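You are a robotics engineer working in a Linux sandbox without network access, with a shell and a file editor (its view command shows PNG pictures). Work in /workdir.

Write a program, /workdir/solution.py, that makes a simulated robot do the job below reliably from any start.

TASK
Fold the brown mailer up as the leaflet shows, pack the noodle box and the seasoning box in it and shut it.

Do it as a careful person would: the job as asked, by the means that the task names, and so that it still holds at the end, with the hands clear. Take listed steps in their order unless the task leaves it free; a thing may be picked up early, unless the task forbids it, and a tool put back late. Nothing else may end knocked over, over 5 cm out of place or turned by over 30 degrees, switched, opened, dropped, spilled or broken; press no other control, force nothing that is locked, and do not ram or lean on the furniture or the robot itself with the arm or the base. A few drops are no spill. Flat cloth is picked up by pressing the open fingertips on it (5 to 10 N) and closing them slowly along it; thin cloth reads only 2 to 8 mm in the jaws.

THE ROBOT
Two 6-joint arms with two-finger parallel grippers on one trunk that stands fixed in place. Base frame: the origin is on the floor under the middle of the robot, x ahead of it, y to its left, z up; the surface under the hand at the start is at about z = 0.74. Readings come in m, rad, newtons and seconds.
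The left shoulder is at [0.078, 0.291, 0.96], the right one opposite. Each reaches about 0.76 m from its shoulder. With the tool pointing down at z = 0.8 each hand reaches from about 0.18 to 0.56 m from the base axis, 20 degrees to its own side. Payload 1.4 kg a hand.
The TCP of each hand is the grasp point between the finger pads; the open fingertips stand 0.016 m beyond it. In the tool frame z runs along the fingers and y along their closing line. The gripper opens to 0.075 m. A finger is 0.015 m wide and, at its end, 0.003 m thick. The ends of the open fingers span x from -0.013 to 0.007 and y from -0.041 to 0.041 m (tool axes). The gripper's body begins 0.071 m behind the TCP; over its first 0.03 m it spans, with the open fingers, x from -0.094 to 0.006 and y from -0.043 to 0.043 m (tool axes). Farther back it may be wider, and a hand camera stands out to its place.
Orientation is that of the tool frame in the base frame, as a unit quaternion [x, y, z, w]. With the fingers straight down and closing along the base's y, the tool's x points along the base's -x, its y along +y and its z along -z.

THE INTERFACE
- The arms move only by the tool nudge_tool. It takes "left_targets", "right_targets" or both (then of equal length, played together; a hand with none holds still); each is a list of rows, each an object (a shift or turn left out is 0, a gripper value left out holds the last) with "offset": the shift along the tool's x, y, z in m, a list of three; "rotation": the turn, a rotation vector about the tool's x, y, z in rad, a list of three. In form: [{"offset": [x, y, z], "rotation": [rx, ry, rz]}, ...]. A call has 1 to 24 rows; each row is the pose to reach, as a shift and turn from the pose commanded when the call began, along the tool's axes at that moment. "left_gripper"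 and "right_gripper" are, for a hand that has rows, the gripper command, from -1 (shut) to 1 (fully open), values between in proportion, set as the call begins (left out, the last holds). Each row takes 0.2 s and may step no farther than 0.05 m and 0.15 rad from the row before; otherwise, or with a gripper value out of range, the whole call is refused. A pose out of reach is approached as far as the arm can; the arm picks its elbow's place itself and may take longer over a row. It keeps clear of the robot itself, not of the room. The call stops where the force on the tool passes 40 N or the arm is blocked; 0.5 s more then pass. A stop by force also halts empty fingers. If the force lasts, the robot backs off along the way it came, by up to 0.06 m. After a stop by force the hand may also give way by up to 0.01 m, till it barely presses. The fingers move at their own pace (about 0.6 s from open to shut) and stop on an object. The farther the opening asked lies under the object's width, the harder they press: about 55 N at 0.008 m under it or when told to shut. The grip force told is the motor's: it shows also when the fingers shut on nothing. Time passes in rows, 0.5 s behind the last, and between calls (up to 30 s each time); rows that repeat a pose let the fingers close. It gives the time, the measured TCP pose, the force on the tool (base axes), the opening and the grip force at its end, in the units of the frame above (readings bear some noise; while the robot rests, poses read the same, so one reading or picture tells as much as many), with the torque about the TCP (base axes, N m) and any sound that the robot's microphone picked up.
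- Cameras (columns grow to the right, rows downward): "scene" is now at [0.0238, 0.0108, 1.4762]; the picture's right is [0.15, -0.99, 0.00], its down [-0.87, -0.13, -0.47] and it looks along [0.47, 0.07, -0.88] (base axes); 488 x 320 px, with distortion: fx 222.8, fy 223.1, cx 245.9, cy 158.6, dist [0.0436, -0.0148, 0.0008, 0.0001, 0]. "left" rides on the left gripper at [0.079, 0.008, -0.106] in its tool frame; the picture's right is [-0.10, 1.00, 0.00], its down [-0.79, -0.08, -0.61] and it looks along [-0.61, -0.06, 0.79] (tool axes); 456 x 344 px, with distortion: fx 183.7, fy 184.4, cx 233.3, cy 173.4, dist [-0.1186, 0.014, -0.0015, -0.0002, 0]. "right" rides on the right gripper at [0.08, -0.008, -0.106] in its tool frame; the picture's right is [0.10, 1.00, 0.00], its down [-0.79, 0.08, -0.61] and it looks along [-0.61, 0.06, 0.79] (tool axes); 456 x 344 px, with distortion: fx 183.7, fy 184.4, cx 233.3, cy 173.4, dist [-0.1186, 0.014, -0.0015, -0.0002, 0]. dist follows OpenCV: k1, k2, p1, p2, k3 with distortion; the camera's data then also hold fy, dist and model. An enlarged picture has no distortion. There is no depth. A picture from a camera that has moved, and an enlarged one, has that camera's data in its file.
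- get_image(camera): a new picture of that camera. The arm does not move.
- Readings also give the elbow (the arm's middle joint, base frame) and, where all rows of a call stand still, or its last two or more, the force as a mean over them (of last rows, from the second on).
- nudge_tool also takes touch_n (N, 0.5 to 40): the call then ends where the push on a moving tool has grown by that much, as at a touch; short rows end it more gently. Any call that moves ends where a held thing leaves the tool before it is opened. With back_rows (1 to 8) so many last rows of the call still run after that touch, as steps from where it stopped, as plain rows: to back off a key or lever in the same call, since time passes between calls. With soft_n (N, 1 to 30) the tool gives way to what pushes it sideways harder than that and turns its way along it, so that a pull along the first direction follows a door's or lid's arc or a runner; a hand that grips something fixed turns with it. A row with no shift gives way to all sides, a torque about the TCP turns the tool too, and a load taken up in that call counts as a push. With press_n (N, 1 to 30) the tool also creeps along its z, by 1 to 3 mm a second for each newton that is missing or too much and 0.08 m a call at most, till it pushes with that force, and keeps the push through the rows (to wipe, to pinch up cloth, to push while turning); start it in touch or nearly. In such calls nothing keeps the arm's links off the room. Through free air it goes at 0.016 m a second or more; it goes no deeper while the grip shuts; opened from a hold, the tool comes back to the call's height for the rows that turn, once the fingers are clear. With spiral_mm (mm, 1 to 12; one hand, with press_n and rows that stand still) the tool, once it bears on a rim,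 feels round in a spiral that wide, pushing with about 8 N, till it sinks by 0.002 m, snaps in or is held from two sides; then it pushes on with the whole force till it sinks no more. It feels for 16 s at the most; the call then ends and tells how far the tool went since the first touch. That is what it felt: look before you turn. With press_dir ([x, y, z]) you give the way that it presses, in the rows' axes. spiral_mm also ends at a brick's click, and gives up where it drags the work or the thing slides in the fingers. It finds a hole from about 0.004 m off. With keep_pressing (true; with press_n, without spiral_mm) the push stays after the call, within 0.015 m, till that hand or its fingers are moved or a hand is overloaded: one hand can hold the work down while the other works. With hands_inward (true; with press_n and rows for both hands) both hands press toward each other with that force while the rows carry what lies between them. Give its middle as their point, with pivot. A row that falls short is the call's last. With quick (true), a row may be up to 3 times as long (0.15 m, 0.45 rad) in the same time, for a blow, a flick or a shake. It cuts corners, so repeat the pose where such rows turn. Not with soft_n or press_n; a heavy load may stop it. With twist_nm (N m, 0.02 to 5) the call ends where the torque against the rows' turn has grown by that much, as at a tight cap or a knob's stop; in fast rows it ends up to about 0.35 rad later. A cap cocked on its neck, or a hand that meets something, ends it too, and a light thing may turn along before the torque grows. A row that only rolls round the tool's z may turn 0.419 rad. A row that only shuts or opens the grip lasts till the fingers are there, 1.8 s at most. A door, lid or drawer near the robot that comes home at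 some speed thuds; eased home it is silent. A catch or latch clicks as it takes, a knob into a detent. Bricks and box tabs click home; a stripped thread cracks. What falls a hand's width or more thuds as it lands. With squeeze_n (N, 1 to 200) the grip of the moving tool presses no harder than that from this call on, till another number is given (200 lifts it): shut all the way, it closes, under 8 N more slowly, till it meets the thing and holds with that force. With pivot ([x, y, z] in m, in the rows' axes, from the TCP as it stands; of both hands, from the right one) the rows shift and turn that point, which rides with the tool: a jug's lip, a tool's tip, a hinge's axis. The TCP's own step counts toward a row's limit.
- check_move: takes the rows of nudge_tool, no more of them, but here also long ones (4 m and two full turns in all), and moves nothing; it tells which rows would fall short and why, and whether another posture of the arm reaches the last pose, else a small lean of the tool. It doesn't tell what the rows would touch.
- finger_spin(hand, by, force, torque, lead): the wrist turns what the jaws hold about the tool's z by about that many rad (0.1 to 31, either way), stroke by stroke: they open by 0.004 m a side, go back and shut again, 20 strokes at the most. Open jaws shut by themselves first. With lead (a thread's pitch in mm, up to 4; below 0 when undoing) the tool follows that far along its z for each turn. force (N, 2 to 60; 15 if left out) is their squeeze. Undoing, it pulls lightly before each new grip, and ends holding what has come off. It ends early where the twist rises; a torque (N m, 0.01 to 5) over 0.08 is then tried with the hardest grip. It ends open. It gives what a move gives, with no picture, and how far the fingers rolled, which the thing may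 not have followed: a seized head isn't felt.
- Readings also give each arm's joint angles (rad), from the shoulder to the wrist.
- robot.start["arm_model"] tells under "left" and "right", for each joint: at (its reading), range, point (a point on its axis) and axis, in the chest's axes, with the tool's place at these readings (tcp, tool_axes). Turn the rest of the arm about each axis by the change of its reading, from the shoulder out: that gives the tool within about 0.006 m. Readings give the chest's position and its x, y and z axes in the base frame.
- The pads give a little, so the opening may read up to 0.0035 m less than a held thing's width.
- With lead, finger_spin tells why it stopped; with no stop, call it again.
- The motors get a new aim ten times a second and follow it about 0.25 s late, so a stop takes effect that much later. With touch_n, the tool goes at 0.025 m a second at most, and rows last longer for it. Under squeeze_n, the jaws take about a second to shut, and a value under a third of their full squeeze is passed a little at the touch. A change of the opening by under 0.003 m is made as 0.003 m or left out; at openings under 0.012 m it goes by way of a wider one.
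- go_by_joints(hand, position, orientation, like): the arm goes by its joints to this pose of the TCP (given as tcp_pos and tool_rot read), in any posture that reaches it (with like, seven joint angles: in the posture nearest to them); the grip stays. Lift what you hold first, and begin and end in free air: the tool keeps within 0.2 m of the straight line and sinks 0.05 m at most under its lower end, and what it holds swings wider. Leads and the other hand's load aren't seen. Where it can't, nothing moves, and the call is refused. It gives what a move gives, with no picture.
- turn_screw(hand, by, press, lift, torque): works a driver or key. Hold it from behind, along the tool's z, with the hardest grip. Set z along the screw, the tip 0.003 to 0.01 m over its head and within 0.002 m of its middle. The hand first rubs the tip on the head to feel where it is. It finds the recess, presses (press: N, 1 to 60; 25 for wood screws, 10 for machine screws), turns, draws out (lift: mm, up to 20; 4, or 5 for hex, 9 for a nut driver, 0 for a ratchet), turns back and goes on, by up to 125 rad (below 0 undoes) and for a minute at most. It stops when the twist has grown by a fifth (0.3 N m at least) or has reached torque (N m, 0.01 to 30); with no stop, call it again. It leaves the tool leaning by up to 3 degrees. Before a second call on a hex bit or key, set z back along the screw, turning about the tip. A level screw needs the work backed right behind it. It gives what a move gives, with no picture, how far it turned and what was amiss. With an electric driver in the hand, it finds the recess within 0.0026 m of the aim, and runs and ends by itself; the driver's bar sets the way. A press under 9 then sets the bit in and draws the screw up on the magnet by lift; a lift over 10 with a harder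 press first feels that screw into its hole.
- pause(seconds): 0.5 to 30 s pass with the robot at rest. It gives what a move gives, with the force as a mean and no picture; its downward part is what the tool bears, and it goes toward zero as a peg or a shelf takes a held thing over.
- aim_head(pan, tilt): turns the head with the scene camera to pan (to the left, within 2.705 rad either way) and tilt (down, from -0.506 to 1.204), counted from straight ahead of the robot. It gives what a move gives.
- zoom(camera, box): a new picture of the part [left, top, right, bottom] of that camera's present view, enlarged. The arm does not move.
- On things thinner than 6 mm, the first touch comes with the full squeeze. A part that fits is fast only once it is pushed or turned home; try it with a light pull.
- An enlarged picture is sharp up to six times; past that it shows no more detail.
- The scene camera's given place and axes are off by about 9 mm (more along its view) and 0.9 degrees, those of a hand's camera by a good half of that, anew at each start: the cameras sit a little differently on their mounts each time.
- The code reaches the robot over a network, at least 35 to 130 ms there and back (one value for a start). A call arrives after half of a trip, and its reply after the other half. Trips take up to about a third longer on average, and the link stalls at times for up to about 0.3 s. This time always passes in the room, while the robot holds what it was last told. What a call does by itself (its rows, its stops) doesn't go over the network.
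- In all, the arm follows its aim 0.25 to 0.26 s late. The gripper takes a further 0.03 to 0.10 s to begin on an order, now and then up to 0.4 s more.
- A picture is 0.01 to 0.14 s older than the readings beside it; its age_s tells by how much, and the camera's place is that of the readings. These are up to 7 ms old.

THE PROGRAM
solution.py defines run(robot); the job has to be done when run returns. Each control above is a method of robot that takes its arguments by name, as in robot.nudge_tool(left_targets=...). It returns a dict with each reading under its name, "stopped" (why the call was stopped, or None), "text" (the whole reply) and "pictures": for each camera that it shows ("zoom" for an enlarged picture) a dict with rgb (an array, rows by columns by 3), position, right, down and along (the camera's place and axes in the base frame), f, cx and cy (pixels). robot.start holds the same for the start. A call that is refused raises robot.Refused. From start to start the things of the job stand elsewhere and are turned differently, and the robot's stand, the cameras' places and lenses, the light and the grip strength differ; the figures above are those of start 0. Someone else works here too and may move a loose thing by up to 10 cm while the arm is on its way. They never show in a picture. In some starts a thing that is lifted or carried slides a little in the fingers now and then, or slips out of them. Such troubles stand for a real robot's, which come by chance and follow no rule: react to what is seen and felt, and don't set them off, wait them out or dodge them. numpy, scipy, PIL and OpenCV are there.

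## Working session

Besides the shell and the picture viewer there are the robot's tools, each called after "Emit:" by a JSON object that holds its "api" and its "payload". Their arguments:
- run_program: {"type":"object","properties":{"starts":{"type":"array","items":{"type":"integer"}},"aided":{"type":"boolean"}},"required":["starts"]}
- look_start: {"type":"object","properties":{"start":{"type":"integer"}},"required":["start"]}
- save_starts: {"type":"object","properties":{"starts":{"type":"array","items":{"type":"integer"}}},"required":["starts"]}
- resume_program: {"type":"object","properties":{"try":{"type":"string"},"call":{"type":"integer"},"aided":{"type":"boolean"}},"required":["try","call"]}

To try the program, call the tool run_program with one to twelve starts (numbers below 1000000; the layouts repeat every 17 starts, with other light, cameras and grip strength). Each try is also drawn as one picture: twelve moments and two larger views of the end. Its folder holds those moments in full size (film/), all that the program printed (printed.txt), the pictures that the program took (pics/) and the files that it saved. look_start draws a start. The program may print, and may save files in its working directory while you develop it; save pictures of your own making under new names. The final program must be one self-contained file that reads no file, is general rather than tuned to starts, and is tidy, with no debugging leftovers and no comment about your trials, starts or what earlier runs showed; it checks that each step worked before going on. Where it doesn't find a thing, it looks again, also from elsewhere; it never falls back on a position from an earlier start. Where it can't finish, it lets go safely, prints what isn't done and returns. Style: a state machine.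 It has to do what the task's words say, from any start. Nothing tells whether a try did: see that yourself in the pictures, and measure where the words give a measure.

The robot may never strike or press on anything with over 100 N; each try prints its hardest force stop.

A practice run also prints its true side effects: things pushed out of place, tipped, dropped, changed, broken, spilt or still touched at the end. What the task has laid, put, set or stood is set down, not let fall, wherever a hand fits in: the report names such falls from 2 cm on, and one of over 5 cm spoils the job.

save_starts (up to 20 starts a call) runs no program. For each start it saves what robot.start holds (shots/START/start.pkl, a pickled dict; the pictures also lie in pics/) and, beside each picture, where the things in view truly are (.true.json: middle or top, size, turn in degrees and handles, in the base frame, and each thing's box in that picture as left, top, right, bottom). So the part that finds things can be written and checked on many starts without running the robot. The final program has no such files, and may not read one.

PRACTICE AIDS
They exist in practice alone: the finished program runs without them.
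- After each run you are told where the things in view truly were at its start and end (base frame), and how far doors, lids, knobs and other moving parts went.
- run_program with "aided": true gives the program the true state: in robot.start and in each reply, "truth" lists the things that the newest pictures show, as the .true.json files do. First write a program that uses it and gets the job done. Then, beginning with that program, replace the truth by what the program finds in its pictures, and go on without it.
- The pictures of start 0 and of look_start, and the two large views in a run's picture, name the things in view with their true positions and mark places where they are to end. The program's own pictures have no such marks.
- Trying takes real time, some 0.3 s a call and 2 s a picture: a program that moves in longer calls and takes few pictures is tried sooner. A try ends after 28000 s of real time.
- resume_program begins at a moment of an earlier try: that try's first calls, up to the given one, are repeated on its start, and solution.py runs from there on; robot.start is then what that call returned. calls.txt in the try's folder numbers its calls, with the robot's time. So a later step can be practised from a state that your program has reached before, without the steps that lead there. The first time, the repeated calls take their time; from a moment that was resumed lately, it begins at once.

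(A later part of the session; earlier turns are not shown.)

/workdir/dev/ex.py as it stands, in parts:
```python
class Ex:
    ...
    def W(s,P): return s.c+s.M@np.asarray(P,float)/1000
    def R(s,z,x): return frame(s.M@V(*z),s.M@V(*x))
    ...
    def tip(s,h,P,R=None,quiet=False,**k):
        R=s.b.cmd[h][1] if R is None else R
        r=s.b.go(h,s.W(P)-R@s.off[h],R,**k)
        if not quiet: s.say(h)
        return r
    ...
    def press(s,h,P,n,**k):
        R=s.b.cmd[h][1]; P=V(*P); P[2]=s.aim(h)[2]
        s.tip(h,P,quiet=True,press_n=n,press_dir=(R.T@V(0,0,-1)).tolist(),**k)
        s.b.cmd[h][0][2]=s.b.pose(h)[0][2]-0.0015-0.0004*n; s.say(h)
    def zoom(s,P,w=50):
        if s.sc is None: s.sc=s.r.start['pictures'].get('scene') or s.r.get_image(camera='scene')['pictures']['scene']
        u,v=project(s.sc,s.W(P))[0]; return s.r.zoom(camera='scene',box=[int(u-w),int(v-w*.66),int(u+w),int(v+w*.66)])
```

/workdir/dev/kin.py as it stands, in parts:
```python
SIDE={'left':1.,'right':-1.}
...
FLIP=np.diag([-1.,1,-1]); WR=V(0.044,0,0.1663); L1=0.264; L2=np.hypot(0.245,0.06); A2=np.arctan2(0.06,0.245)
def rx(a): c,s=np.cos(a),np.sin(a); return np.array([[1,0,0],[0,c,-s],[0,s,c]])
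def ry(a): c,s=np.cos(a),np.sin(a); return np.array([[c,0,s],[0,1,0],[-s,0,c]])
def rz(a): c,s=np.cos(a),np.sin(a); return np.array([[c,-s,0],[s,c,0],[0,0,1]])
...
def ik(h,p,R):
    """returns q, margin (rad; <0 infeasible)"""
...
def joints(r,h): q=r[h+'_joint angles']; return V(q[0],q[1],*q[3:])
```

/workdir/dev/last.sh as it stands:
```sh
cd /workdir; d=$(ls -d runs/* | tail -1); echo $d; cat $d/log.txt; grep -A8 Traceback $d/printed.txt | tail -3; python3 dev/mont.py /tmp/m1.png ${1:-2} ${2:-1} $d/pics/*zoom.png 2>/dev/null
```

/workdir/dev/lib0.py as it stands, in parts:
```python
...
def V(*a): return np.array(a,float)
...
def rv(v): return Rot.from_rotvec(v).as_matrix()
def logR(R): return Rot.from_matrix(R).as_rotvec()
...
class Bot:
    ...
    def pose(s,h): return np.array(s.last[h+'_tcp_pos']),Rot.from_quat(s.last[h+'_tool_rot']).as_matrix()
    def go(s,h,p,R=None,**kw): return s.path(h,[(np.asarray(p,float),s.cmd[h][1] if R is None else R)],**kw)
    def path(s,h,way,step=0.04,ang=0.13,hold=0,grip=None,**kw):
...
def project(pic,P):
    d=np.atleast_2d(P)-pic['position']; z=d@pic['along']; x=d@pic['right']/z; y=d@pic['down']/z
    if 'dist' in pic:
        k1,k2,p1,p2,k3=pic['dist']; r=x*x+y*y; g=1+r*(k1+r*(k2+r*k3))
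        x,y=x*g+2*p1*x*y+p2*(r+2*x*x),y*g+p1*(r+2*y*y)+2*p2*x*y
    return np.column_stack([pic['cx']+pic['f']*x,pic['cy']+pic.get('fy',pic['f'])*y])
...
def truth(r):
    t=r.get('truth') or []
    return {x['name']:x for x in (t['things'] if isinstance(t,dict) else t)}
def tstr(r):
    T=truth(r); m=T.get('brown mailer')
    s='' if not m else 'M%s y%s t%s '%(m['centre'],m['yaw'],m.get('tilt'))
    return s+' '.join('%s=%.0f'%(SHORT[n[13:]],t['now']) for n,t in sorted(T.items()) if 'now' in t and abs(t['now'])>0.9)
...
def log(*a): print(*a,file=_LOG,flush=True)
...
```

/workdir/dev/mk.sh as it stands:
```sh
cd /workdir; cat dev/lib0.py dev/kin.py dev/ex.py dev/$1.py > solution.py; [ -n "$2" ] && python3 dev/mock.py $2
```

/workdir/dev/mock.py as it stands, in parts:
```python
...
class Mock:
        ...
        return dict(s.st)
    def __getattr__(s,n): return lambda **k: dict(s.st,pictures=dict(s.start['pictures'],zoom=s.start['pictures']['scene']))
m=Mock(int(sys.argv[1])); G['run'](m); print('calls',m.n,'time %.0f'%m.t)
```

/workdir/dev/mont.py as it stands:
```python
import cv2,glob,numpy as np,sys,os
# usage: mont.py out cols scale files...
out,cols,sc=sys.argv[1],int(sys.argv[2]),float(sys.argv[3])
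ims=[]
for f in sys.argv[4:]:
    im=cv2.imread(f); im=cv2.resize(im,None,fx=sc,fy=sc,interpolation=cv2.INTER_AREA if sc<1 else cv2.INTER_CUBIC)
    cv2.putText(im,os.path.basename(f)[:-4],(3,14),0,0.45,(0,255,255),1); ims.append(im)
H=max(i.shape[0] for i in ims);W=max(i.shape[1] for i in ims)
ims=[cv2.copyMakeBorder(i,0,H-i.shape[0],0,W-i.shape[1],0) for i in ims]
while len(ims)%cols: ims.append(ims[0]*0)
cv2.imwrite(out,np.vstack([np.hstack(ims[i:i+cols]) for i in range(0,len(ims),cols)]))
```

```bash
sh /workdir/dev/last.sh
```

```text
runs/012_start10
l [-30.  -0.  -6.] [-32.3  -3.    0.4] F [-6.  1. 13.] M[0.329, 0.057, 0.741] y-78.0 t0  
r [240.  -0.  -3.] [241.2   0.3  -0.3] F [ 1. -1.  7.] M[0.329, 0.057, 0.741] y-78.0 t0  
r [212.   0.  -5.] [228.7  -1.1  -0.5] F [ 8. -4.  5.] M[0.329, 0.057, 0.741] y-78.0 t0  
r [210.  -0.  18.] [227.7  -0.6  17.8] F [ 5.  1. -3.] M[0.329, 0.057, 0.741] y-78.0 t0 Ri=4 Ro=3 Rt=4 
r [202.   0.  32.] [204.    0.   32.8] F [ 1.  1. -2.] M[0.329, 0.057, 0.741] y-78.0 t0  
r [234.  -0.  41.] [234.4   2.   42.7] F [-1.  4. -1.] M[0.329, 0.057, 0.741] y-78.0 t0  
r [245.   0.   6.] [250.1   3.5   8.5] F [ 6. -1.  9.] M[0.329, 0.057, 0.741] y-78.0 t0  
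   !! stopped in row 1 (right hand): the force on the tool passed its limit at 40 N (the readings are from after the stop); the commanded pose is now the measured one
r [227.  -3.   9.] [227.5  -2.8   8.8] F [-1. -3.  3.] M[0.329, 0.058, 0.741] y-79.0 t0  stopped in row 1 (right hand): the force on the tool passed its limit at 40 N (the readings are from after the stop); the commanded pose is now the measured one
r [197.   0.  33.] [201.1  -1.9  29.4] F [ 1.  4. -1.] M[0.329, 0.058, 0.741] y-79.0 t0  
r [173.   0.  46.] [176.2  -3.   43. ] F [ 1.  5. -1.] M[0.329, 0.058, 0.741] y-79.0 t0  
r [221.  -0.  22.] [220.2   2.5  24.5] F [-0. -4.  1.] M[0.329, 0.058, 0.741] y-79.0 t0  
   10 s M[0.329, 0.058, 0.741] y-79.0 t0 
r [170.  -0.  50.] [164.5  -2.3  51.1] F [-1. -0. -2.] M[0.329, 0.058, 0.741] y-79.0 t0  
r [140.  -0.  60.] [137.4  -1.4  60.2] F [-1. -0. -2.] M[0.329, 0.058, 0.741] y-79.0 t0  
r [110.   0.  60.] [109.3  -4.1  62.8] F [ 1. -5.  2.] M[0.329, 0.058, 0.741] y-79.0 t0  
r [80.  0. 60.] [79.2 -3.9 63.2] F [ 2. -5.  2.] M[0.329, 0.057, 0.741] y-79.0 t0  
r [110.   0.  60.] [107.5  -0.6  60.7] F [-2.  5. -2.] M[0.329, 0.057, 0.741] y-79.0 t0  
r [150.   0.  60.] [147.4   0.4  57.6] F [-1.  4. -2.] M[0.329, 0.057, 0.741] y-79.0 t0  
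r [190.   0.  60.] [188.5   0.7  58.9] F [-0.  5. -1.] M[0.329, 0.057, 0.741] y-79.0 t0  
72.02956461906433
```

View /tmp/m1.png

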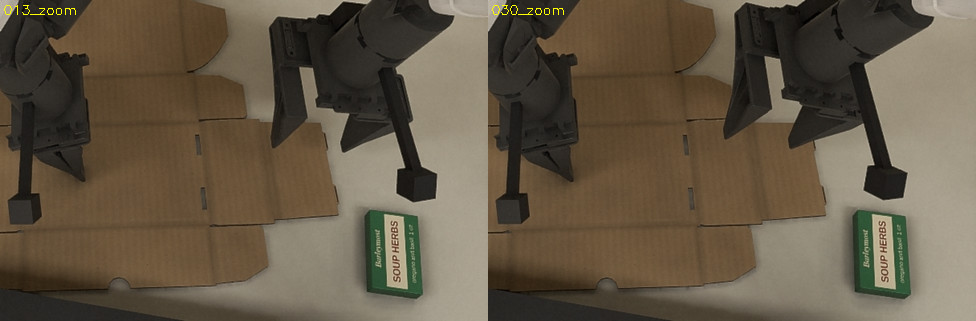

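```bash
cd /workdir
cat > dev/e3.py <<'E'
def run(robot):
    e=Ex(robot)
    e.tip('left',(-70,25,60),e.R((0.4,0,-1),(0,-1,0)),grip=-1,quiet=True)
    e.tip('left',(-70,25,10),quiet=True);e.tip('left',(-70,25,-9))
    arc=lambda r,a: (65,-59-r*np.cos(np.radians(a)),1.5+r*np.sin(np.radians(a)))
    for name,z,x,grip,off in(('A',(0,-0.09,-1),(0,-1,0),-1,(-0.008,0,0.016)),('B',(0,0.14,-1),(-1,0,0),1,None)):
        RR=e.R(z,x); log(name)
        e.off['right']=V(*off) if off else V(0,-0.0375*np.sign(RR[:,1]@e.M[:,1]),0.016)
        e.tip('right',(65,-135,60),RR,grip=grip,quiet=True)
        e.tip('right',(65,-135,6),quiet=True)
        e.press('right',(65,-135,0),3,hold=6)
        e.press('right',(65,-105,0),3,step=0.0013)
        e.tip('right',(65,-98,1),step=0.004)
        for a in (15,30,50): e.tip('right',arc(38,a),step=0.004)
        e.zoom((30,-80,0),60)
        e.tip('right',arc(80,30),step=0.015)
        if truth(e.b.last)['brown mailer front wall']['now']>20: break
    else: return
    for a in (60,90,110,130,150,170):
        e.path('right',[arc(47,k) for k in range(a-45,a+1,15)])
        e.path('right',[arc(47,k) for k in range(a,max(a-80,0),-20)])
        if a in(90,): log('   10 s',tstr(robot.pause(seconds=10)))
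    e.zoom((30,-80,0),70)
    log(time.time()-e.t0)
E
sh dev/mk.sh e3 2
```

```text
Traceback (most recent call last):
  File "/workdir/dev/mock.py", line 27, in <module>
    m=Mock(int(sys.argv[1])); G['run'](m); print('calls',m.n,'time %.0f'%m.t)
                              ~~~~~~~~^^^
  File "<string>", line 123, in run
KeyError: 'brown mailer front wall'
```

Emit:
{"api": "run_program", "payload": {"starts": [2], "aided": true}}

```text
start 2: the program ran to its end; ended at 40 s after 23 calls; force stops 0; side effects: kit box is still touched; picture: runs/013_start2/film.png
truly, at the start (base frame, m): brown mailer middle [0.455, 0.065, 0.741], turned -50.0 degrees; noodle box middle [0.437, 0.374, 0.751], turned -117.0 degrees; brown mailer inside top [0.458, 0.067, 0.743], turned -50.0 degrees; seasoning box middle [0.37, -0.159, 0.749], turned 110.0 degrees; brown mailer left inner wall middle [0.328, 0.218, 0.741], turned to 0.0 degrees (shut 90.0, open 0.0); brown mailer left wall top middle [0.35, 0.192, 0.741], turned to 0.0 degrees (shut 90.0, open 0.0); brown mailer left lid wing middle [0.523, 0.264, 0.741], turned to 0.0 degrees (shut 90.0, open 0.0); brown mailer left back ear middle [0.447, 0.215, 0.741], turned to 0.0 degrees (shut 90.0, open 0.0); brown mailer left outer wall middle [0.372, 0.165, 0.741], turned to -0.0 degrees (shut 90.0, open 0.0)
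truly, at the end (base frame, m): brown mailer middle [0.465, 0.061, 0.741], turned -46.0 degrees; noodle box middle [0.437, 0.374, 0.751], turned -117.0 degrees; brown mailer inside top [0.468, 0.064, 0.743], turned -46.0 degrees; seasoning box middle [0.37, -0.159, 0.749], turned 110.0 degrees; brown mailer left outer wall middle [0.375, 0.155, 0.741], turned to 0.0 degrees (shut 90.0, open 0.0); brown mailer left back ear middle [0.445, 0.21, 0.742], turned to 0.1 degrees (shut 90.0, open 0.0); brown mailer front wall middle [0.4, -0.002, 0.742], turned to 1.0 degrees (shut 90.0, open 0.0); brown mailer left wall top middle [0.35, 0.18, 0.742], turned to -0.0 degrees (shut 90.0, open 0.0); brown mailer right front ear middle [0.485, -0.088, 0.742], turned to 0.3 degrees (shut 90.0, open 0.0); brown mailer back wall middle [0.53, 0.124, 0.742], turned to 0.1 degrees (shut 90.0, open 0.0); brown mailer left inner wall middle [0.326, 0.204, 0.742], turned to -0.0 degrees (shut 90.0, open 0.0); brown mailer left front ear middle [0.317, 0.086, 0.742], turned to 0.0 degrees (shut 90.0, open 0.0); brown mailer right outer wall middle [0.556, -0.032, 0.742], turned to 0.2 degrees (shut 90.0, open 0.0); brown mailer left lid wing middle [0.517, 0.266, 0.742], turned to -0.0 degrees (shut 90.0, open 0.0); brown mailer right wall top middle [0.58, -0.057, 0.742], turned to -0.0 degrees (shut 90.0, open 0.0); brown mailer lid middle [0.594, 0.186, 0.742], turned to -0.1 degrees (shut 90.0, open 0.0)
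truly, parts that move: brown mailer left inner wall turns from 90 (shut) to 0 (open) degrees: 0 at the start, 0 to 0 on the way, -0 at the end; brown mailer left wall top turns from 90 (shut) to 0 (open) degrees: 0 at the start, 0 to 0 on the way, -0 at the end; brown mailer left lid wing turns from 90 (shut) to 0 (open) degrees: 0 at the start, 0 to 0 on the way, -0 at the end; brown mailer left back ear turns from 90 (shut) to 0 (open) degrees: 0 at the start, 0 to 0.1 on the way, 0.1 at the end; brown mailer left outer wall turns from 90 (shut) to 0 (open) degrees: -0 at the start, -0 to 0.1 on the way, 0 at the end; brown mailer back wall turns from 90 (shut) to 0 (open) degrees: -0 at the start, -0 to 0.1 on the way, 0.1 at the end; brown mailer left front ear turns from 90 (shut) to 0 (open) degrees: -0 at the start, -0 to -0 on the way, 0 at the end; brown mailer front wall turns from 90 (shut) to 0 (open) degrees: 0 at the start, 0 to 1 on the way, 1 at the end
```

```bash
sh /workdir/dev/last.sh 3
```

```text
runs/013_start2
l [-70.  25.  -9.] [-72.9  21.4   1.8] F [-12.   5.  30.] M[0.455, 0.064, 0.741] y-50.0 t0  
A
r [  65. -135.   -3.] [  65.  -134.2    0.1] F [0. 0. 1.] M[0.455, 0.064, 0.741] y-50.0 t0  
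r [  65. -105.   -5.] [  64.4 -122.6   -2.7] F [ -1. -11.   6.] M[0.456, 0.063, 0.741] y-50.0 t0  
r [ 65. -98.   1.] [  66.7 -108.9    1.2] F [-0. -8.  4.] M[0.462, 0.063, 0.741] y-47.0 t0  
r [ 65. -96.  11.] [ 67.3 -92.1   8. ] F [-1. -9.  0.] M[0.462, 0.063, 0.741] y-47.0 t0  
r [ 65. -92.  20.] [ 67.7 -88.2  16.7] F [ 0. -8.  1.] M[0.462, 0.063, 0.741] y-47.0 t0  
r [ 65. -83.  31.] [ 67.1 -80.3  27.4] F [-0. -9.  0.] M[0.462, 0.063, 0.741] y-47.0 t0  
r [  65. -128.   41.] [  66.8 -131.6   35.9] F [-1.  7. -1.] M[0.462, 0.063, 0.741] y-47.0 t0  
B
r [  65. -135.   -1.] [  63.3 -134.6    2. ] F [-0. -1.  6.] M[0.462, 0.062, 0.741] y-47.0 t0  
r [  65. -105.   -3.] [  61.9 -121.6    1.5] F [-0. -8.  6.] M[0.462, 0.062, 0.741] y-47.0 t0  
r [ 65. -98.   1.] [  64.1 -110.     3.4] F [ -1. -10.   1.] M[0.464, 0.062, 0.741] y-47.0 t0  
r [ 65. -96.  11.] [  65.9 -100.4    9.5] F [ 1.  1. -3.] M[0.465, 0.062, 0.741] y-46.0 t0 F=1 
r [ 65. -92.  20.] [ 67.1 -91.5  18.6] F [ 0.  0. -2.] M[0.465, 0.062, 0.741] y-46.0 t0 F=1 
r [ 65. -83.  31.] [ 67.4 -80.9  33.9] F [ 0. -7.  2.] M[0.465, 0.061, 0.741] y-46.0 t0 F=1 
r [  65. -128.   41.] [  65.4 -130.3   41.7] F [ 1.  6. -2.] M[0.465, 0.061, 0.741] y-46.0 t0 F=1 
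```

```bash
cd /workdir; cat > /tmp/a.py <<'E'
exec(open('dev/lib0.py').read())
def ortho(pic,z,x0,x1,y0,y1,res):
    xs=np.arange(x1,x0,-res);ys=np.arange(y1,y0,-res)
    X,Y=np.meshgrid(xs,ys,indexing='ij');u=project(pic,np.column_stack([X.ravel(),Y.ravel(),np.full(X.size,z)])).astype(np.float32)
    return cv2.remap(pic['rgb'][:,:,::-1],u[:,0].reshape(X.shape),u[:,1].reshape(X.shape),cv2.INTER_LINEAR)
ims=[]
for i in range(18):
    s=pickle.load(open(f'shots/{i if i<17 else 8}/start.pkl','rb'))
    im=ortho(s['pictures']['scene'],0.74 if i<17 else 0.9,0.0,1.1,-0.8,0.8,0.0044).copy()
    for x in (0.1,0.2,0.3,0.4,0.8): cv2.line(im,(0,int((1.1-x)/0.0044)),(400,int((1.1-x)/0.0044)),(0,0,255) if x in(0.2,0.8) else (0,200,0),1)
    cv2.line(im,(182,0),(182,20),(0,0,255));cv2.putText(im,str(i),(5,20),0,0.7,(0,255,255),2);ims.append(im)
ims+=[ims[0]*0]*2
cv2.imwrite('/tmp/m1.png',np.vstack([np.hstack(ims[i:i+4]) for i in range(0,20,4)]))
E
python3 /tmp/a.py; rm -f log.txt
```

```text
(no output)
```

View /tmp/m1.png

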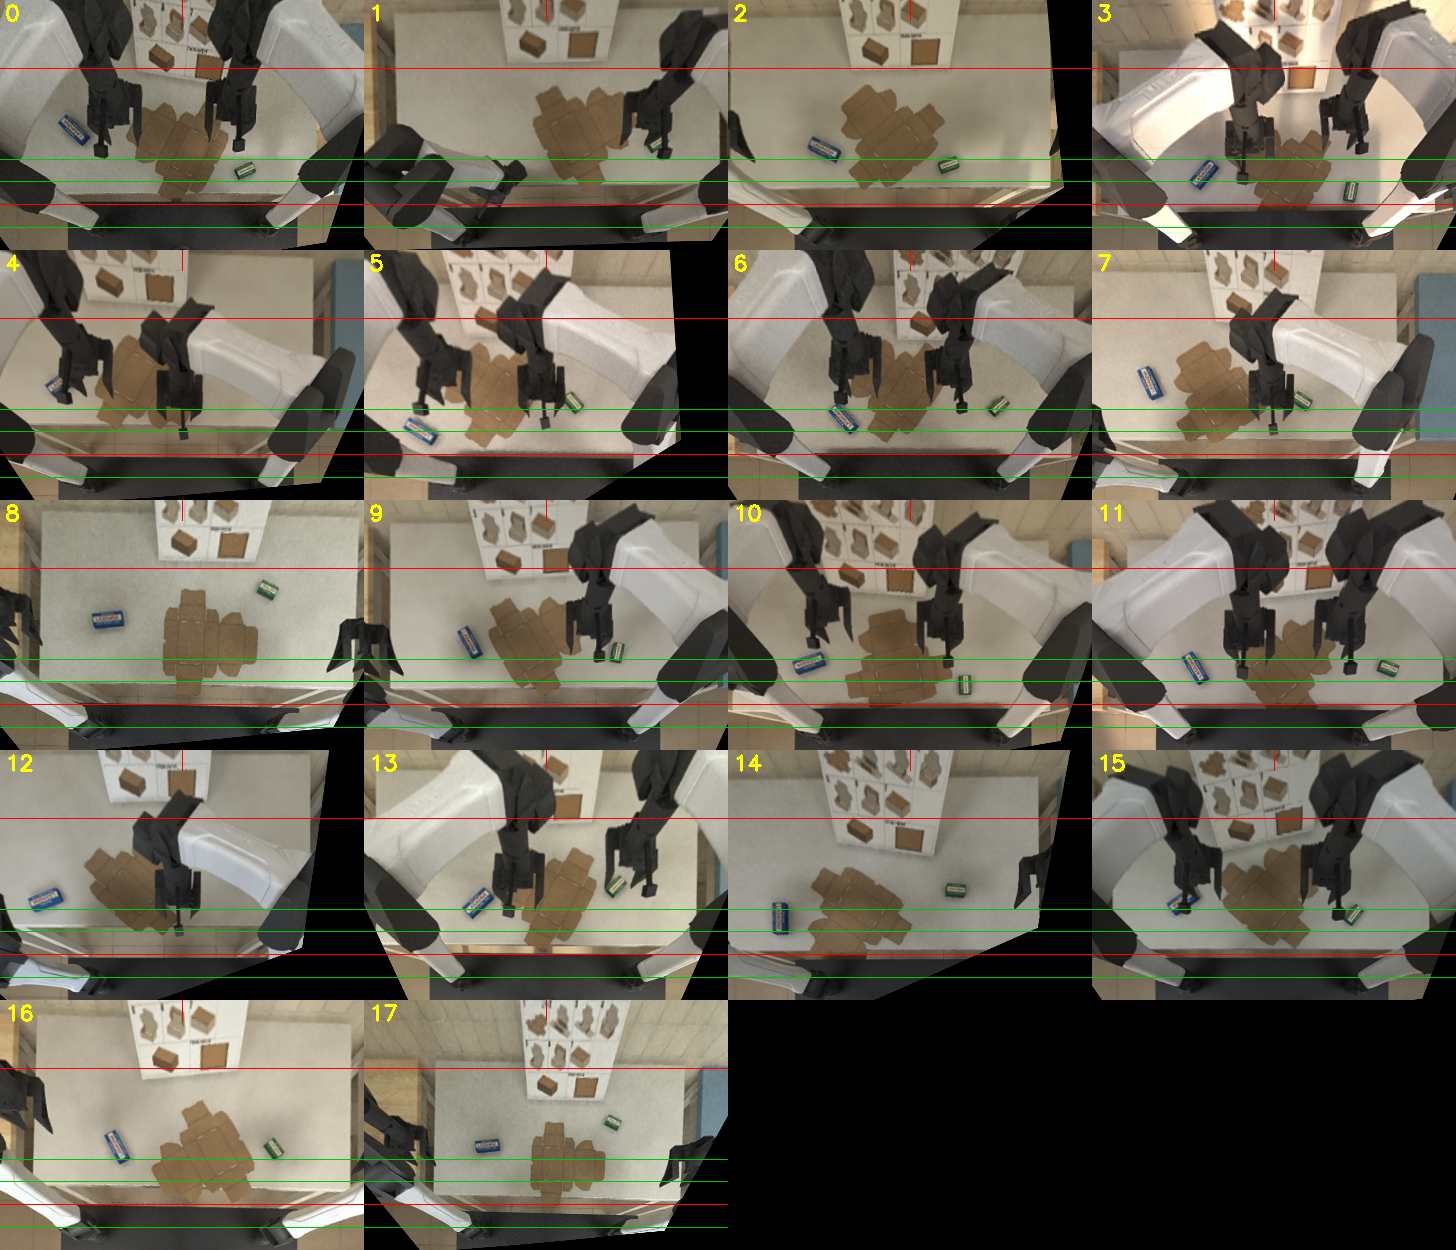

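```bash
cd /workdir
sed -i "s/if truth(e.b.last)\['brown mailer front wall'\]\['now'\]>20/if truth(e.b.last).get('brown mailer front wall',{'now':99})['now']>20/" dev/e3.py
cat > dev/e3.py <<'E'
def run(robot):
    e=Ex(robot)
    e.tip('left',(25,40,60),e.R((0.8,-0.25,-1),(0,-1,0)),grip=-1,quiet=True)
    e.tip('left',(25,40,12),quiet=True);e.tip('left',(25,40,-8))
    arc=lambda r,a: (25,-59-r*np.cos(np.radians(a)),1.5+r*np.sin(np.radians(a)))
    for name,z,x,grip,r in(('A',(0,0.03,-1),(1,0,0),-1,35),('B',(0,0.17,-1),(1,0,0),0.3,35),('C',(0,0.17,-1),(1,0,0),0.3,20)):
        RR=e.R(z,x); log(name)
        e.off['right']=V(0,(-0.0375*(grip+1)/2 if grip>-1 else 0.003)*np.sign(RR[:,1]@e.M[:,1]),0.016)
        e.tip('right',(25,-132,60),RR,grip=grip,quiet=True)
        e.tip('right',(25,-132,6),quiet=True)
        e.press('right',(25,-132,0),3,hold=6)
        e.press('right',(25,-59-r,0),3,step=0.002)
        e.tip('right',arc(r,0),step=0.004)
        for a in (15,30,45,60): e.tip('right',arc(r,a),step=0.004)
        e.zoom((30,-80,0),60)
        e.tip('right',arc(80,50),step=0.015)
        e.tip('right',arc(80,10),step=0.015)
        if truth(e.b.last).get('brown mailer front wall',{'now':99})['now']>20: break
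    log(time.time()-e.t0)
E
sh dev/mk.sh e3 2
```

```text
calls 14 time 25
```

Emit:
{"api": "run_program", "payload": {"starts": [2], "aided": true}}

```text
start 2: the program ran to its end; ended at 60 s after 40 calls; force stops 0; side effects: kit box is still touched; picture: runs/014_start2/film.png
truly, at the start (base frame, m): brown mailer middle [0.455, 0.065, 0.741], turned -50.0 degrees; noodle box middle [0.437, 0.374, 0.751], turned -117.0 degrees; brown mailer inside top [0.458, 0.067, 0.743], turned -50.0 degrees; seasoning box middle [0.37, -0.159, 0.749], turned 110.0 degrees; brown mailer left inner wall middle [0.328, 0.218, 0.741], turned to 0.0 degrees (shut 90.0, open 0.0); brown mailer left wall top middle [0.35, 0.192, 0.741], turned to 0.0 degrees (shut 90.0, open 0.0); brown mailer left lid wing middle [0.523, 0.264, 0.741], turned to 0.0 degrees (shut 90.0, open 0.0); brown mailer left back ear middle [0.447, 0.215, 0.741], turned to 0.0 degrees (shut 90.0, open 0.0); brown mailer left outer wall middle [0.372, 0.165, 0.741], turned to -0.0 degrees (shut 90.0, open 0.0)
truly, at the end (base frame, m): brown mailer middle [0.47, 0.056, 0.741], turned -50.0 degrees; noodle box middle [0.437, 0.374, 0.751], turned -117.0 degrees; brown mailer inside top [0.473, 0.059, 0.743], turned -50.0 degrees; seasoning box middle [0.37, -0.159, 0.749], turned 110.0 degrees; brown mailer back wall middle [0.539, 0.114, 0.741], turned to 0.0 degrees (shut 90.0, open 0.0); brown mailer front wall middle [0.4, -0.001, 0.742], turned to 0.2 degrees (shut 90.0, open 0.0); brown mailer right back ear middle [0.616, 0.02, 0.742], turned to 0.0 degrees (shut 90.0, open 0.0); brown mailer right front ear middle [0.478, -0.094, 0.742], turned to 0.0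 degrees (shut 90.0, open 0.0); brown mailer right outer wall middle [0.552, -0.044, 0.742], turned to 0.1 degrees (shut 90.0, open 0.0); brown mailer lid middle [0.608, 0.171, 0.742], turned to 0.0 degrees (shut 90.0, open 0.0); brown mailer left back ear middle [0.461, 0.206, 0.742], turned to 0.0 degrees (shut 90.0, open 0.0); brown mailer left front ear middle [0.324, 0.093, 0.742], turned to -0.0 degrees (shut 90.0, open 0.0); brown mailer left outer wall middle [0.387, 0.156, 0.742], turned to 0.3 degrees (shut 90.0, open 0.0); brown mailer right wall top middle [0.575, -0.071, 0.742], turned to -0.0 degrees (shut 90.0, open 0.0); brown mailer right lid wing middle [0.679, 0.086, 0.742], turned to 0.0 degrees (shut 90.0, open 0.0); brown mailer left lid wing middle [0.538, 0.256, 0.742], turned to 0.0 degrees (shut 90.0, open 0.0)
truly, parts that move: brown mailer left inner wall turns from 90 (shut) to 0 (open) degrees: 0 at the start, 0 to 0 on the way, 0 at the end; brown mailer left wall top turns from 90 (shut) to 0 (open) degrees: 0 at the start, 0 to 0 on the way, -0 at the end; brown mailer left lid wing turns from 90 (shut) to 0 (open) degrees: 0 at the start, 0 to 0 on the way, 0 at the end; brown mailer left back ear turns from 90 (shut) to 0 (open) degrees: 0 at the start, 0 to 0 on the way, 0 at the end; brown mailer left outer wall turns from 90 (shut) to 0 (open) degrees: -0 at the start, -0 to 1.2 on the way, 0.3 at the end; brown mailer back wall turns from 90 (shut) to 0 (open) degrees: -0 at the start, -0 to 9.1 on the way, 0 at the end; brown mailer right back ear turns from 90 (shut) to 0 (open) degrees: 0 at the start, 0 to 0 on the way, 0 at the end; brown mailer right outer wall turns from 90 (shut) to 0 (open) degrees: -0 at the start, -0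 to 1.1 on the way, 0.1 at the end
```

```bash
sh /workdir/dev/last.sh 3
```

```text
runs/014_start2
l [25. 40. -8.] [30.6 36.   7.8] F [-3. -2.  8.] M[0.458, 0.057, 0.741] y-50.0 t0  
A
r [  25. -132.   -3.] [  22.8 -132.1   -0.2] F [ 0. -0.  3.] M[0.458, 0.056, 0.741] y-50.0 t0  
r [ 25. -94.  -4.] [  25.1 -124.3   -2. ] F [ -1. -13.   4.] M[0.459, 0.056, 0.742] y-50.0 t0  
r [ 25. -94.   1.] [  25.5 -122.    -0.3] F [ 0. -9. -0.] M[0.461, 0.056, 0.742] y-50.0 t0  
r [ 25. -93.  11.] [  26.2 -121.2    5.7] F [-1. -5. -4.] M[0.462, 0.056, 0.743] y-50.0 t1 B=1 F=2 
r [ 25. -89.  19.] [  26.5 -120.1   15.1] F [-1. -6. -3.] M[0.462, 0.056, 0.745] y-50.0 t3 B=4 F=4 
r [ 25. -84.  26.] [  26.7 -118.4   24.6] F [  0. -11.  -2.] M[0.463, 0.056, 0.748] y-50.0 t6 B=6 F=6 
r [ 25. -77.  32.] [ 24.2 -79.9  34. ] F [-0. -5.  2.] M[0.464, 0.056, 0.741] y-50.0 t0  
r [  25. -110.   63.] [  25.4 -112.4   60.3] F [-0.  5. -1.] M[0.464, 0.056, 0.741] y-50.0 t0  
r [  25. -138.   15.] [  23.1 -140.2   16. ] F [ 1.  3. -1.] M[0.464, 0.056, 0.741] y-50.0 t0  
B
r [  25. -132.   -4.] [  22.  -132.    -1.1] F [ 1. -1.  3.] M[0.464, 0.056, 0.741] y-50.0 t0  
r [ 25. -94.  -6.] [  23.5 -120.2   -1.3] F [ -1. -13.   7.] M[0.464, 0.056, 0.741] y-50.0 t0  
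r [ 25. -94.   1.] [  23.4 -119.4    0.6] F [ 0. -8. -1.] M[0.464, 0.056, 0.742] y-50.0 t0  
r [ 25. -93.  11.] [  23.7 -119.1    7.8] F [ 0. -5. -3.] M[0.464, 0.056, 0.743] y-50.0 t2 B=2 F=2 
r [ 25. -89.  19.] [  23.8 -118.2   15.7] F [ 0. -6. -4.] M[0.464, 0.056, 0.745] y-50.0 t4 B=4 F=3 
r [ 25. -84.  26.] [  23.9 -116.9   25.7] F [ -1. -10.  -1.] M[0.465, 0.056, 0.748] y-50.0 t7 B=7 F=5 
r [ 25. -77.  32.] [  24.8 -114.5   34. ] F [  0. -15.   1.] M[0.466, 0.056, 0.751] y-50.0 t9 B=9 F=6 Lo=1 Ro=1 
r [  25. -110.   63.] [  22.5 -113.    63.5] F [-0.  6. -2.] M[0.465, 0.055, 0.741] y-50.0 t0  
r [  25. -138.   15.] [  21.6 -143.1   18.3] F [ 1.  3. -0.] M[0.465, 0.055, 0.741] y-50.0 t0  
C
r [  25. -132.   -1.] [  21.3 -133.1    1.4] F [-0. -0.  3.] M[0.465, 0.055, 0.741] y-50.0 t0  
r [ 25. -79.  -4.] [  23.6 -117.     1.5] F [ -1. -15.   7.] M[0.467, 0.056, 0.741] y-50.0 t0 F=3 
r [ 25. -79.   1.] [  23.7 -116.     2.5] F [  0. -13.   0.] M[0.467, 0.056, 0.742] y-50.0 t0 F=3 
r [ 25. -78.   7.] [  24.1 -115.5    4.6] F [-1. -7. -1.] M[0.468, 0.056, 0.742] y-50.0 t0 F=3 
r [ 25. -76.  11.] [  24.  -114.9    9.6] F [ 0. -9. -4.] M[0.468, 0.056, 0.743] y-50.0 t2 B=2 F=3 
r [ 25. -73.  16.] [  23.7 -114.1   14.5] F [  1. -11.  -1.] M[0.469, 0.056, 0.745] y-50.0 t3 B=4 F=4 
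r [ 25. -69.  19.] [  24.8 -112.4   20.7] F [  0. -16.   1.] M[0.47, 0.057, 0.747] y-50.0 t5 B=5 F=4 
r [  25. -110.   63.] [  21.9 -111.9   64.6] F [-0.  6. -2.] M[0.47, 0.056, 0.741] y-50.0 t0  
r [  25. -138.   15.] [  22.  -142.4   19.1] F [ 0.  3. -0.] M[0.47, 0.056, 0.741] y-50.0 t0  
113.40856575965881
```

```bash
cd /workdir
cat > dev/cal.py <<'E'
def run(robot):
    e=Ex(robot); b=e.b; out=[]; rng=np.random.default_rng(1)
    e.sc=robot.start['pictures']['scene']
    Z=[e.zoom(P,42)['pictures']['zoom'] for P in((-130,-30,0),(130,-30,0),(-100,180,0),(100,180,0),(0,30,0))]
    for h,s in SIDE.items():
        n=0;home=b.cmd[h]
        while n<16:
            p=e.c+V(rng.uniform(-0.1,0.04),rng.uniform(-0.08,0.1)*s-0.03,rng.uniform(0.05,0.16))
            az=np.arctan2(p[1]-0.3*s,p[0]-0.06)
            R=rz(az)@ry(rng.uniform(-0.8,0.3))@rx(rng.uniform(-0.7,0.7))@rz(rng.uniform(-1.7,1.7))@FLIP
            p0,R0=b.cmd[h];w=logR(R0.T@R)
            if min(ik(h,p0+(p-p0)*t,R0@rv(w*t))[1] for t in np.linspace(0.1,1,10))<0.1 or (p-R@WR)[0]<0.27: continue
            v=R@V(-0.45,0,0.89);cam=p+R@V(0.08,0,-0.106)
            if v[2]>-0.6 or np.linalg.norm((cam+v*(0.74-cam[2])/v[2]-e.W((0,40,0))))>0.13: continue
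            n+=1; b.go(h,p,R,grip=1 if n%4 else -1,hold=2)
            r=robot.get_image(camera=h); u=dict(h=h,q=joints(b.last,h),pose=b.pose(h),cmd=b.cmd[h],w=b.last[h+'_gripper_width'],pic=r['pictures'][h],F=b.last[h+'_contact_force'])
            out.append(u)
        b.go(h,b.cmd[h][0]+V(0,0,0.06)); b.go(h,*home)
    pickle.dump(dict(Z=Z,out=out,c=e.c,M=e.M),open('out.pkl','wb'))
    log(time.time()-e.t0)
E
sh dev/mk.sh cal 8;  sh dev/mk.sh cal 2
```

```text
calls 38 time 110
calls 37 time 112
```

Emit:
{"api": "run_program", "payload": {"starts": [8,2], "aided": true}}

```text
start 8: the program ran to its end; ended at 114 s after 75 calls; force stops 0; side effects: none; picture: runs/015_start8/film.png
truly, at the start (base frame, m): brown mailer middle [0.464, -0.025, 0.741], turned 179.0 degrees; noodle box middle [0.548, 0.339, 0.751], turned -83.0 degrees; brown mailer inside top [0.464, -0.029, 0.743], turned 179.0 degrees; seasoning box middle [0.694, -0.353, 0.749], turned 65.0 degrees; brown mailer tuck flap middle [0.458, -0.29, 0.741], turned to -0.0 degrees (shut 90.0, open 0.0); brown mailer right lid wing middle [0.35, -0.203, 0.741], turned to 0.0 degrees (shut 90.0, open 0.0); brown mailer lid middle [0.46, -0.204, 0.741], turned to -0.0 degrees (shut 90.0, open 0.0); brown mailer right back ear middle [0.341, -0.111, 0.741], turned to 0.0 degrees (shut 90.0, open 0.0)
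truly, at the end (base frame, m): brown mailer middle [0.464, -0.025, 0.741], turned 179.0 degrees; noodle box middle [0.548, 0.339, 0.751], turned -83.0 degrees; brown mailer inside top [0.464, -0.029, 0.743], turned 179.0 degrees; seasoning box middle [0.694, -0.353, 0.749], turned 65.0 degrees; brown mailer tuck flap middle [0.458, -0.29, 0.741], turned to -0.0 degrees (shut 90.0, open 0.0); brown mailer right lid wing middle [0.35, -0.203, 0.741], turned to 0.0 degrees (shut 90.0, open 0.0); brown mailer lid middle [0.46, -0.204, 0.741], turned to -0.0 degrees (shut 90.0, open 0.0); brown mailer right back ear middle [0.341, -0.111, 0.741], turned to 0.0 degrees (shut 90.0, open 0.0)
truly, parts that move: brown mailer tuck flap turns from 90 (shut) to 0 (open) degrees: -0 at the start, -0 to -0 on the way, -0 at the end; brown mailer right lid wing turns from 90 (shut) to 0 (open) degrees: 0 at the start, 0 to 0 on the way, 0 at the end; brown mailer lid turns from 90 (shut) to 0 (open) degrees: -0 at the start, -0 to -0 on the way, -0 at the end; brown mailer right back ear turns from 90 (shut) to 0 (open) degrees: 0 at the start, 0 to 0 on the way, 0 at the end; brown mailer back wall turns from 90 (shut) to 0 (open) degrees: -0 at the start, -0 to -0 on the way, -0 at the end; brown mailer right outer wall turns from 90 (shut) to 0 (open) degrees: -0 at the start, -0 to -0 on the way, -0 at the end; brown mailer right wall top turns from 90 (shut) to 0 (open) degrees: -0 at the start, -0 to -0 on the way, -0 at the end; brown mailer right inner wall turns from 90 (shut) to 0 (open) degrees: -0 at the start, -0 to -0 on the way, -0 at the end

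start 2: the program ran to its end; ended at 114 s after 74 calls; force stops 0; side effects: none; picture: runs/015_start2/film.png
truly, at the start (base frame, m): brown mailer middle [0.455, 0.065, 0.741], turned -50.0 degrees; noodle box middle [0.437, 0.374, 0.751], turned -117.0 degrees; brown mailer inside top [0.458, 0.067, 0.743], turned -50.0 degrees; seasoning box middle [0.37, -0.159, 0.749], turned 110.0 degrees; brown mailer left inner wall middle [0.328, 0.218, 0.741], turned to 0.0 degrees (shut 90.0, open 0.0); brown mailer left wall top middle [0.35, 0.192, 0.741], turned to 0.0 degrees (shut 90.0, open 0.0); brown mailer left lid wing middle [0.523, 0.264, 0.741], turned to 0.0 degrees (shut 90.0, open 0.0); brown mailer left back ear middle [0.447, 0.215, 0.741], turned to 0.0 degrees (shut 90.0, open 0.0); brown mailer left outer wall middle [0.372, 0.165, 0.741], turned to -0.0 degrees (shut 90.0, open 0.0)
truly, at the end (base frame, m): brown mailer middle [0.455, 0.065, 0.741], turned -50.0 degrees; noodle box middle [0.437, 0.374, 0.751], turned -117.0 degrees; brown mailer inside top [0.458, 0.067, 0.743], turned -50.0 degrees; seasoning box middle [0.37, -0.159, 0.749], turned 110.0 degrees; brown mailer left inner wall middle [0.328, 0.218, 0.741], turned to 0.0 degrees (shut 90.0, open 0.0); brown mailer left wall top middle [0.35, 0.192, 0.741], turned to 0.0 degrees (shut 90.0, open 0.0); brown mailer left lid wing middle [0.523, 0.264, 0.741], turned to 0.0 degrees (shut 90.0, open 0.0); brown mailer left back ear middle [0.447, 0.215, 0.741], turned to 0.0 degrees (shut 90.0, open 0.0); brown mailer left outer wall middle [0.372, 0.165, 0.741], turned to -0.0 degrees (shut 90.0, open 0.0)
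truly, parts that move: brown mailer left inner wall turns from 90 (shut) to 0 (open) degrees: 0 at the start, 0 to 0 on the way, 0 at the end; brown mailer left wall top turns from 90 (shut) to 0 (open) degrees: 0 at the start, 0 to 0 on the way, 0 at the end; brown mailer left lid wing turns from 90 (shut) to 0 (open) degrees: 0 at the start, 0 to 0 on the way, 0 at the end; brown mailer left back ear turns from 90 (shut) to 0 (open) degrees: 0 at the start, 0 to 0 on the way, 0 at the end; brown mailer left outer wall turns from 90 (shut) to 0 (open) degrees: -0 at the start, -0 to -0 on the way, -0 at the end; brown mailer back wall turns from 90 (shut) to 0 (open) degrees: -0 at the start, -0 to -0 on the way, -0 at the end; brown mailer left front ear turns from 90 (shut) to 0 (open) degrees: -0 at the start, -0 to -0 on the way, -0 at the end; brown mailer front wall turns from 90 (shut) to 0 (open) degrees: 0 at the start, 0 to 0 on the way, 0 at the end
```

```bash
cd /workdir; tail -n3 runs/01[56]*/log.txt
```

```text
==> runs/015_start2/log.txt <==
152.0570878982544

==> runs/015_start8/log.txt <==
147.08296370506287
```

```bash
cd /workdir; cat > /tmp/a.py <<'E'
exec(open('dev/lib0.py').read())
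D=pickle.load(open('runs/015_start8/out.pkl','rb'));c,M=D['c'],D['M']
res=0.4;xs=np.arange(-250,250,res);ys=np.arange(310,-140,-res);X,Y=np.meshgrid(xs,ys)
P=c+np.column_stack([X.ravel(),Y.ravel(),np.full(X.size,3.)])@M.T/1000
acc=np.zeros(X.shape+(3,));wt=np.zeros(X.shape)
for pic in D['Z']:
    u=project(pic,P).astype(np.float32);U,W=u[:,0].reshape(X.shape),u[:,1].reshape(X.shape)
    w=np.clip(np.minimum(np.minimum(U,487-U),np.minimum(W,319-W)),0,50)**3
    acc+=cv2.remap(pic['rgb'][:,:,::-1],U,W,cv2.INTER_CUBIC)*w[...,None];wt+=w
im=np.clip(acc/(wt[...,None]+1e-9)*1.3,0,255).astype(np.uint8)
cv2.imwrite('dev/blank_raw.png',im)
for x in range(-250,250,50):
    for y in range(-100,310,50): cv2.drawMarker(im,(int((x+250)/res),int((310-y)/res)),(255,0,0),0,7)
cv2.imwrite('/tmp/m1.png',im)
E
python3 /tmp/a.py
```

```text
(no output)
```

View /tmp/m1.png

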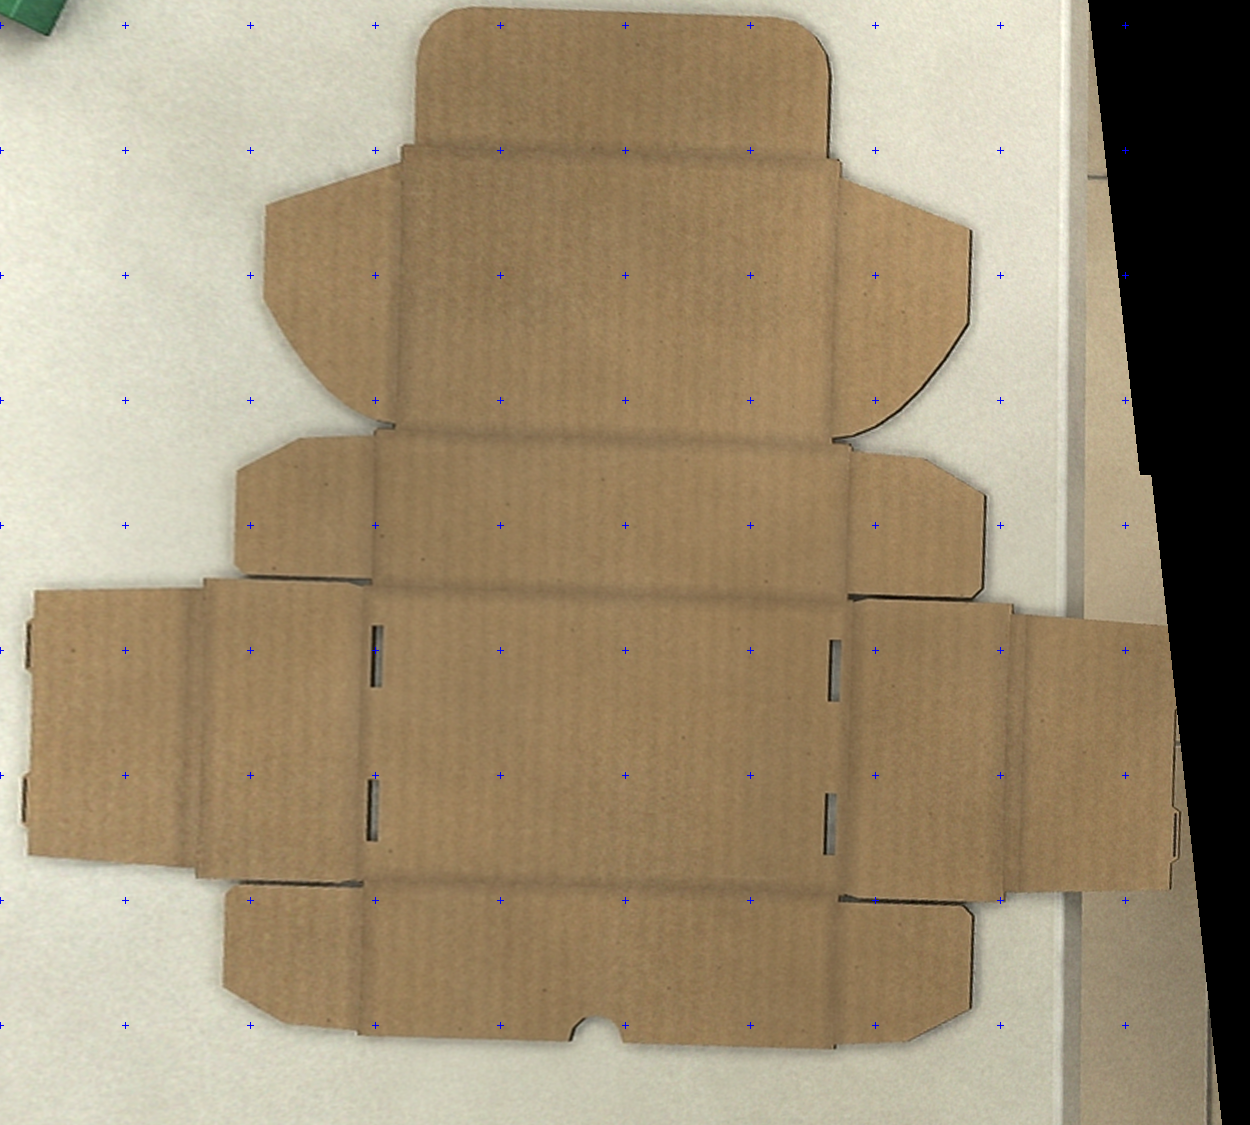

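```bash
cd /workdir; cat > /tmp/a.py <<'E'
import numpy as np,cv2
np.set_printoptions(precision=1,suppress=True,linewidth=200)
px=np.float32([(359,1034),(836,1048),(376,430),(850,446),(402,145),(840,160),(204,579),(197,877),(1013,604),(1004,901)])
mm=np.float32([(-95,-121),(95,-121),(-95,122),(95,122),(-87.3,237),(87.3,237),(-161.4,59.7),(-161.4,-59.7),(161.4,59.7),(161.4,-59.7)])
H,_=cv2.findHomography(px,mm);f=lambda p:cv2.perspectiveTransform(np.float32([p]),H)[0]
print(f(px)-mm)
for n,p in dict(inner=[(204,588),(35,591),(29,854),(197,867),(27,620),(27,667),(23,777),(23,822),(1013,613),(1170,889),(1004,892),(1180,812),(1178,858)],fe=[(361,886),(237,885),(226,895),(224,987),(284,1022),(359,1030),(963,905),(973,915),(971,1008),(908,1041),(836,1045)],be=[(372,578),(245,575),(235,565),(236,470),(299,438),(376,435),(851,451),(925,459),(985,495),(983,588),(973,597)],w=[(394,424),(360,413),(325,386),(292,346),(264,297),(266,205),(401,162),(834,438),(870,428),(900,410),(935,373),(968,322),(971,231),(841,179)],t=[(415,145),(417,60),(428,28),(450,12),(475,7),(775,17),(815,38),(829,75),(827,158)],n=[(571,1041),(578,1023),(597,1017),(623,1043)],s=[(372,626),(382,687),(368,779),(378,841),(830,640),(840,701),(825,793),(835,855)]).items(): print(n,f(p).round(1).tolist().__repr__().replace('000000','')[:0],' '.join('(%.1f,%.1f)'%tuple(q) for q in f(p)))
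E
python3 /tmp/a.py | tail -7; python3 dev/mont.py /tmp/m1.png 4 0.8 $(ls runs/015_start8/pics/*_left.png | sed -n '2,5p') $(ls runs/015_start2/pics/*_right.png | sed -n '2,5p')
```

```text
inner  (-161.5,56.3) (-228.5,52.9) (-228.0,-52.6) (-161.3,-55.8) (-231.3,41.2) (-230.8,22.4) (-231.2,-21.8) (-230.8,-39.8) (161.7,56.5) (227.6,-53.0) (161.0,-56.2) (230.8,-21.8) (230.5,-40.4)
fe  (-95.9,-61.5) (-145.2,-62.5) (-149.5,-66.7) (-149.3,-103.6) (-125.1,-117.0) (-95.2,-119.3) (144.7,-61.9) (148.8,-65.9) (149.0,-103.4) (124.1,-117.4) (95.3,-119.9)
be  (-94.8,62.4) (-145.3,62.0) (-149.4,65.9) (-150.0,104.1) (-125.3,117.7) (-94.7,120.0) (95.1,119.7) (124.8,117.5) (149.2,103.7) (149.4,66.2) (145.5,62.4)
w  (-87.7,124.6) (-101.3,128.6) (-115.6,139.0) (-129.1,154.6) (-140.8,173.9) (-140.9,211.0) (-87.7,230.1) (88.1,124.8) (102.4,129.3) (114.3,136.9) (127.9,152.3) (140.6,173.3) (140.9,210.1) (88.2,229.3)
t  (-82.3,237.1) (-82.4,271.4) (-78.4,284.4) (-69.8,291.2) (-59.8,293.5) (60.1,293.8) (76.3,285.9) (82.3,271.1) (82.4,237.6)
n  (-10.6,-121.3) (-8.0,-114.0) (-0.5,-111.4) (10.1,-121.5)
s  (-94.3,43.1) (-89.7,18.7) (-94.3,-18.4) (-89.6,-43.2) (88.6,43.3) (93.3,18.8) (88.2,-18.5) (92.9,-43.3)
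```

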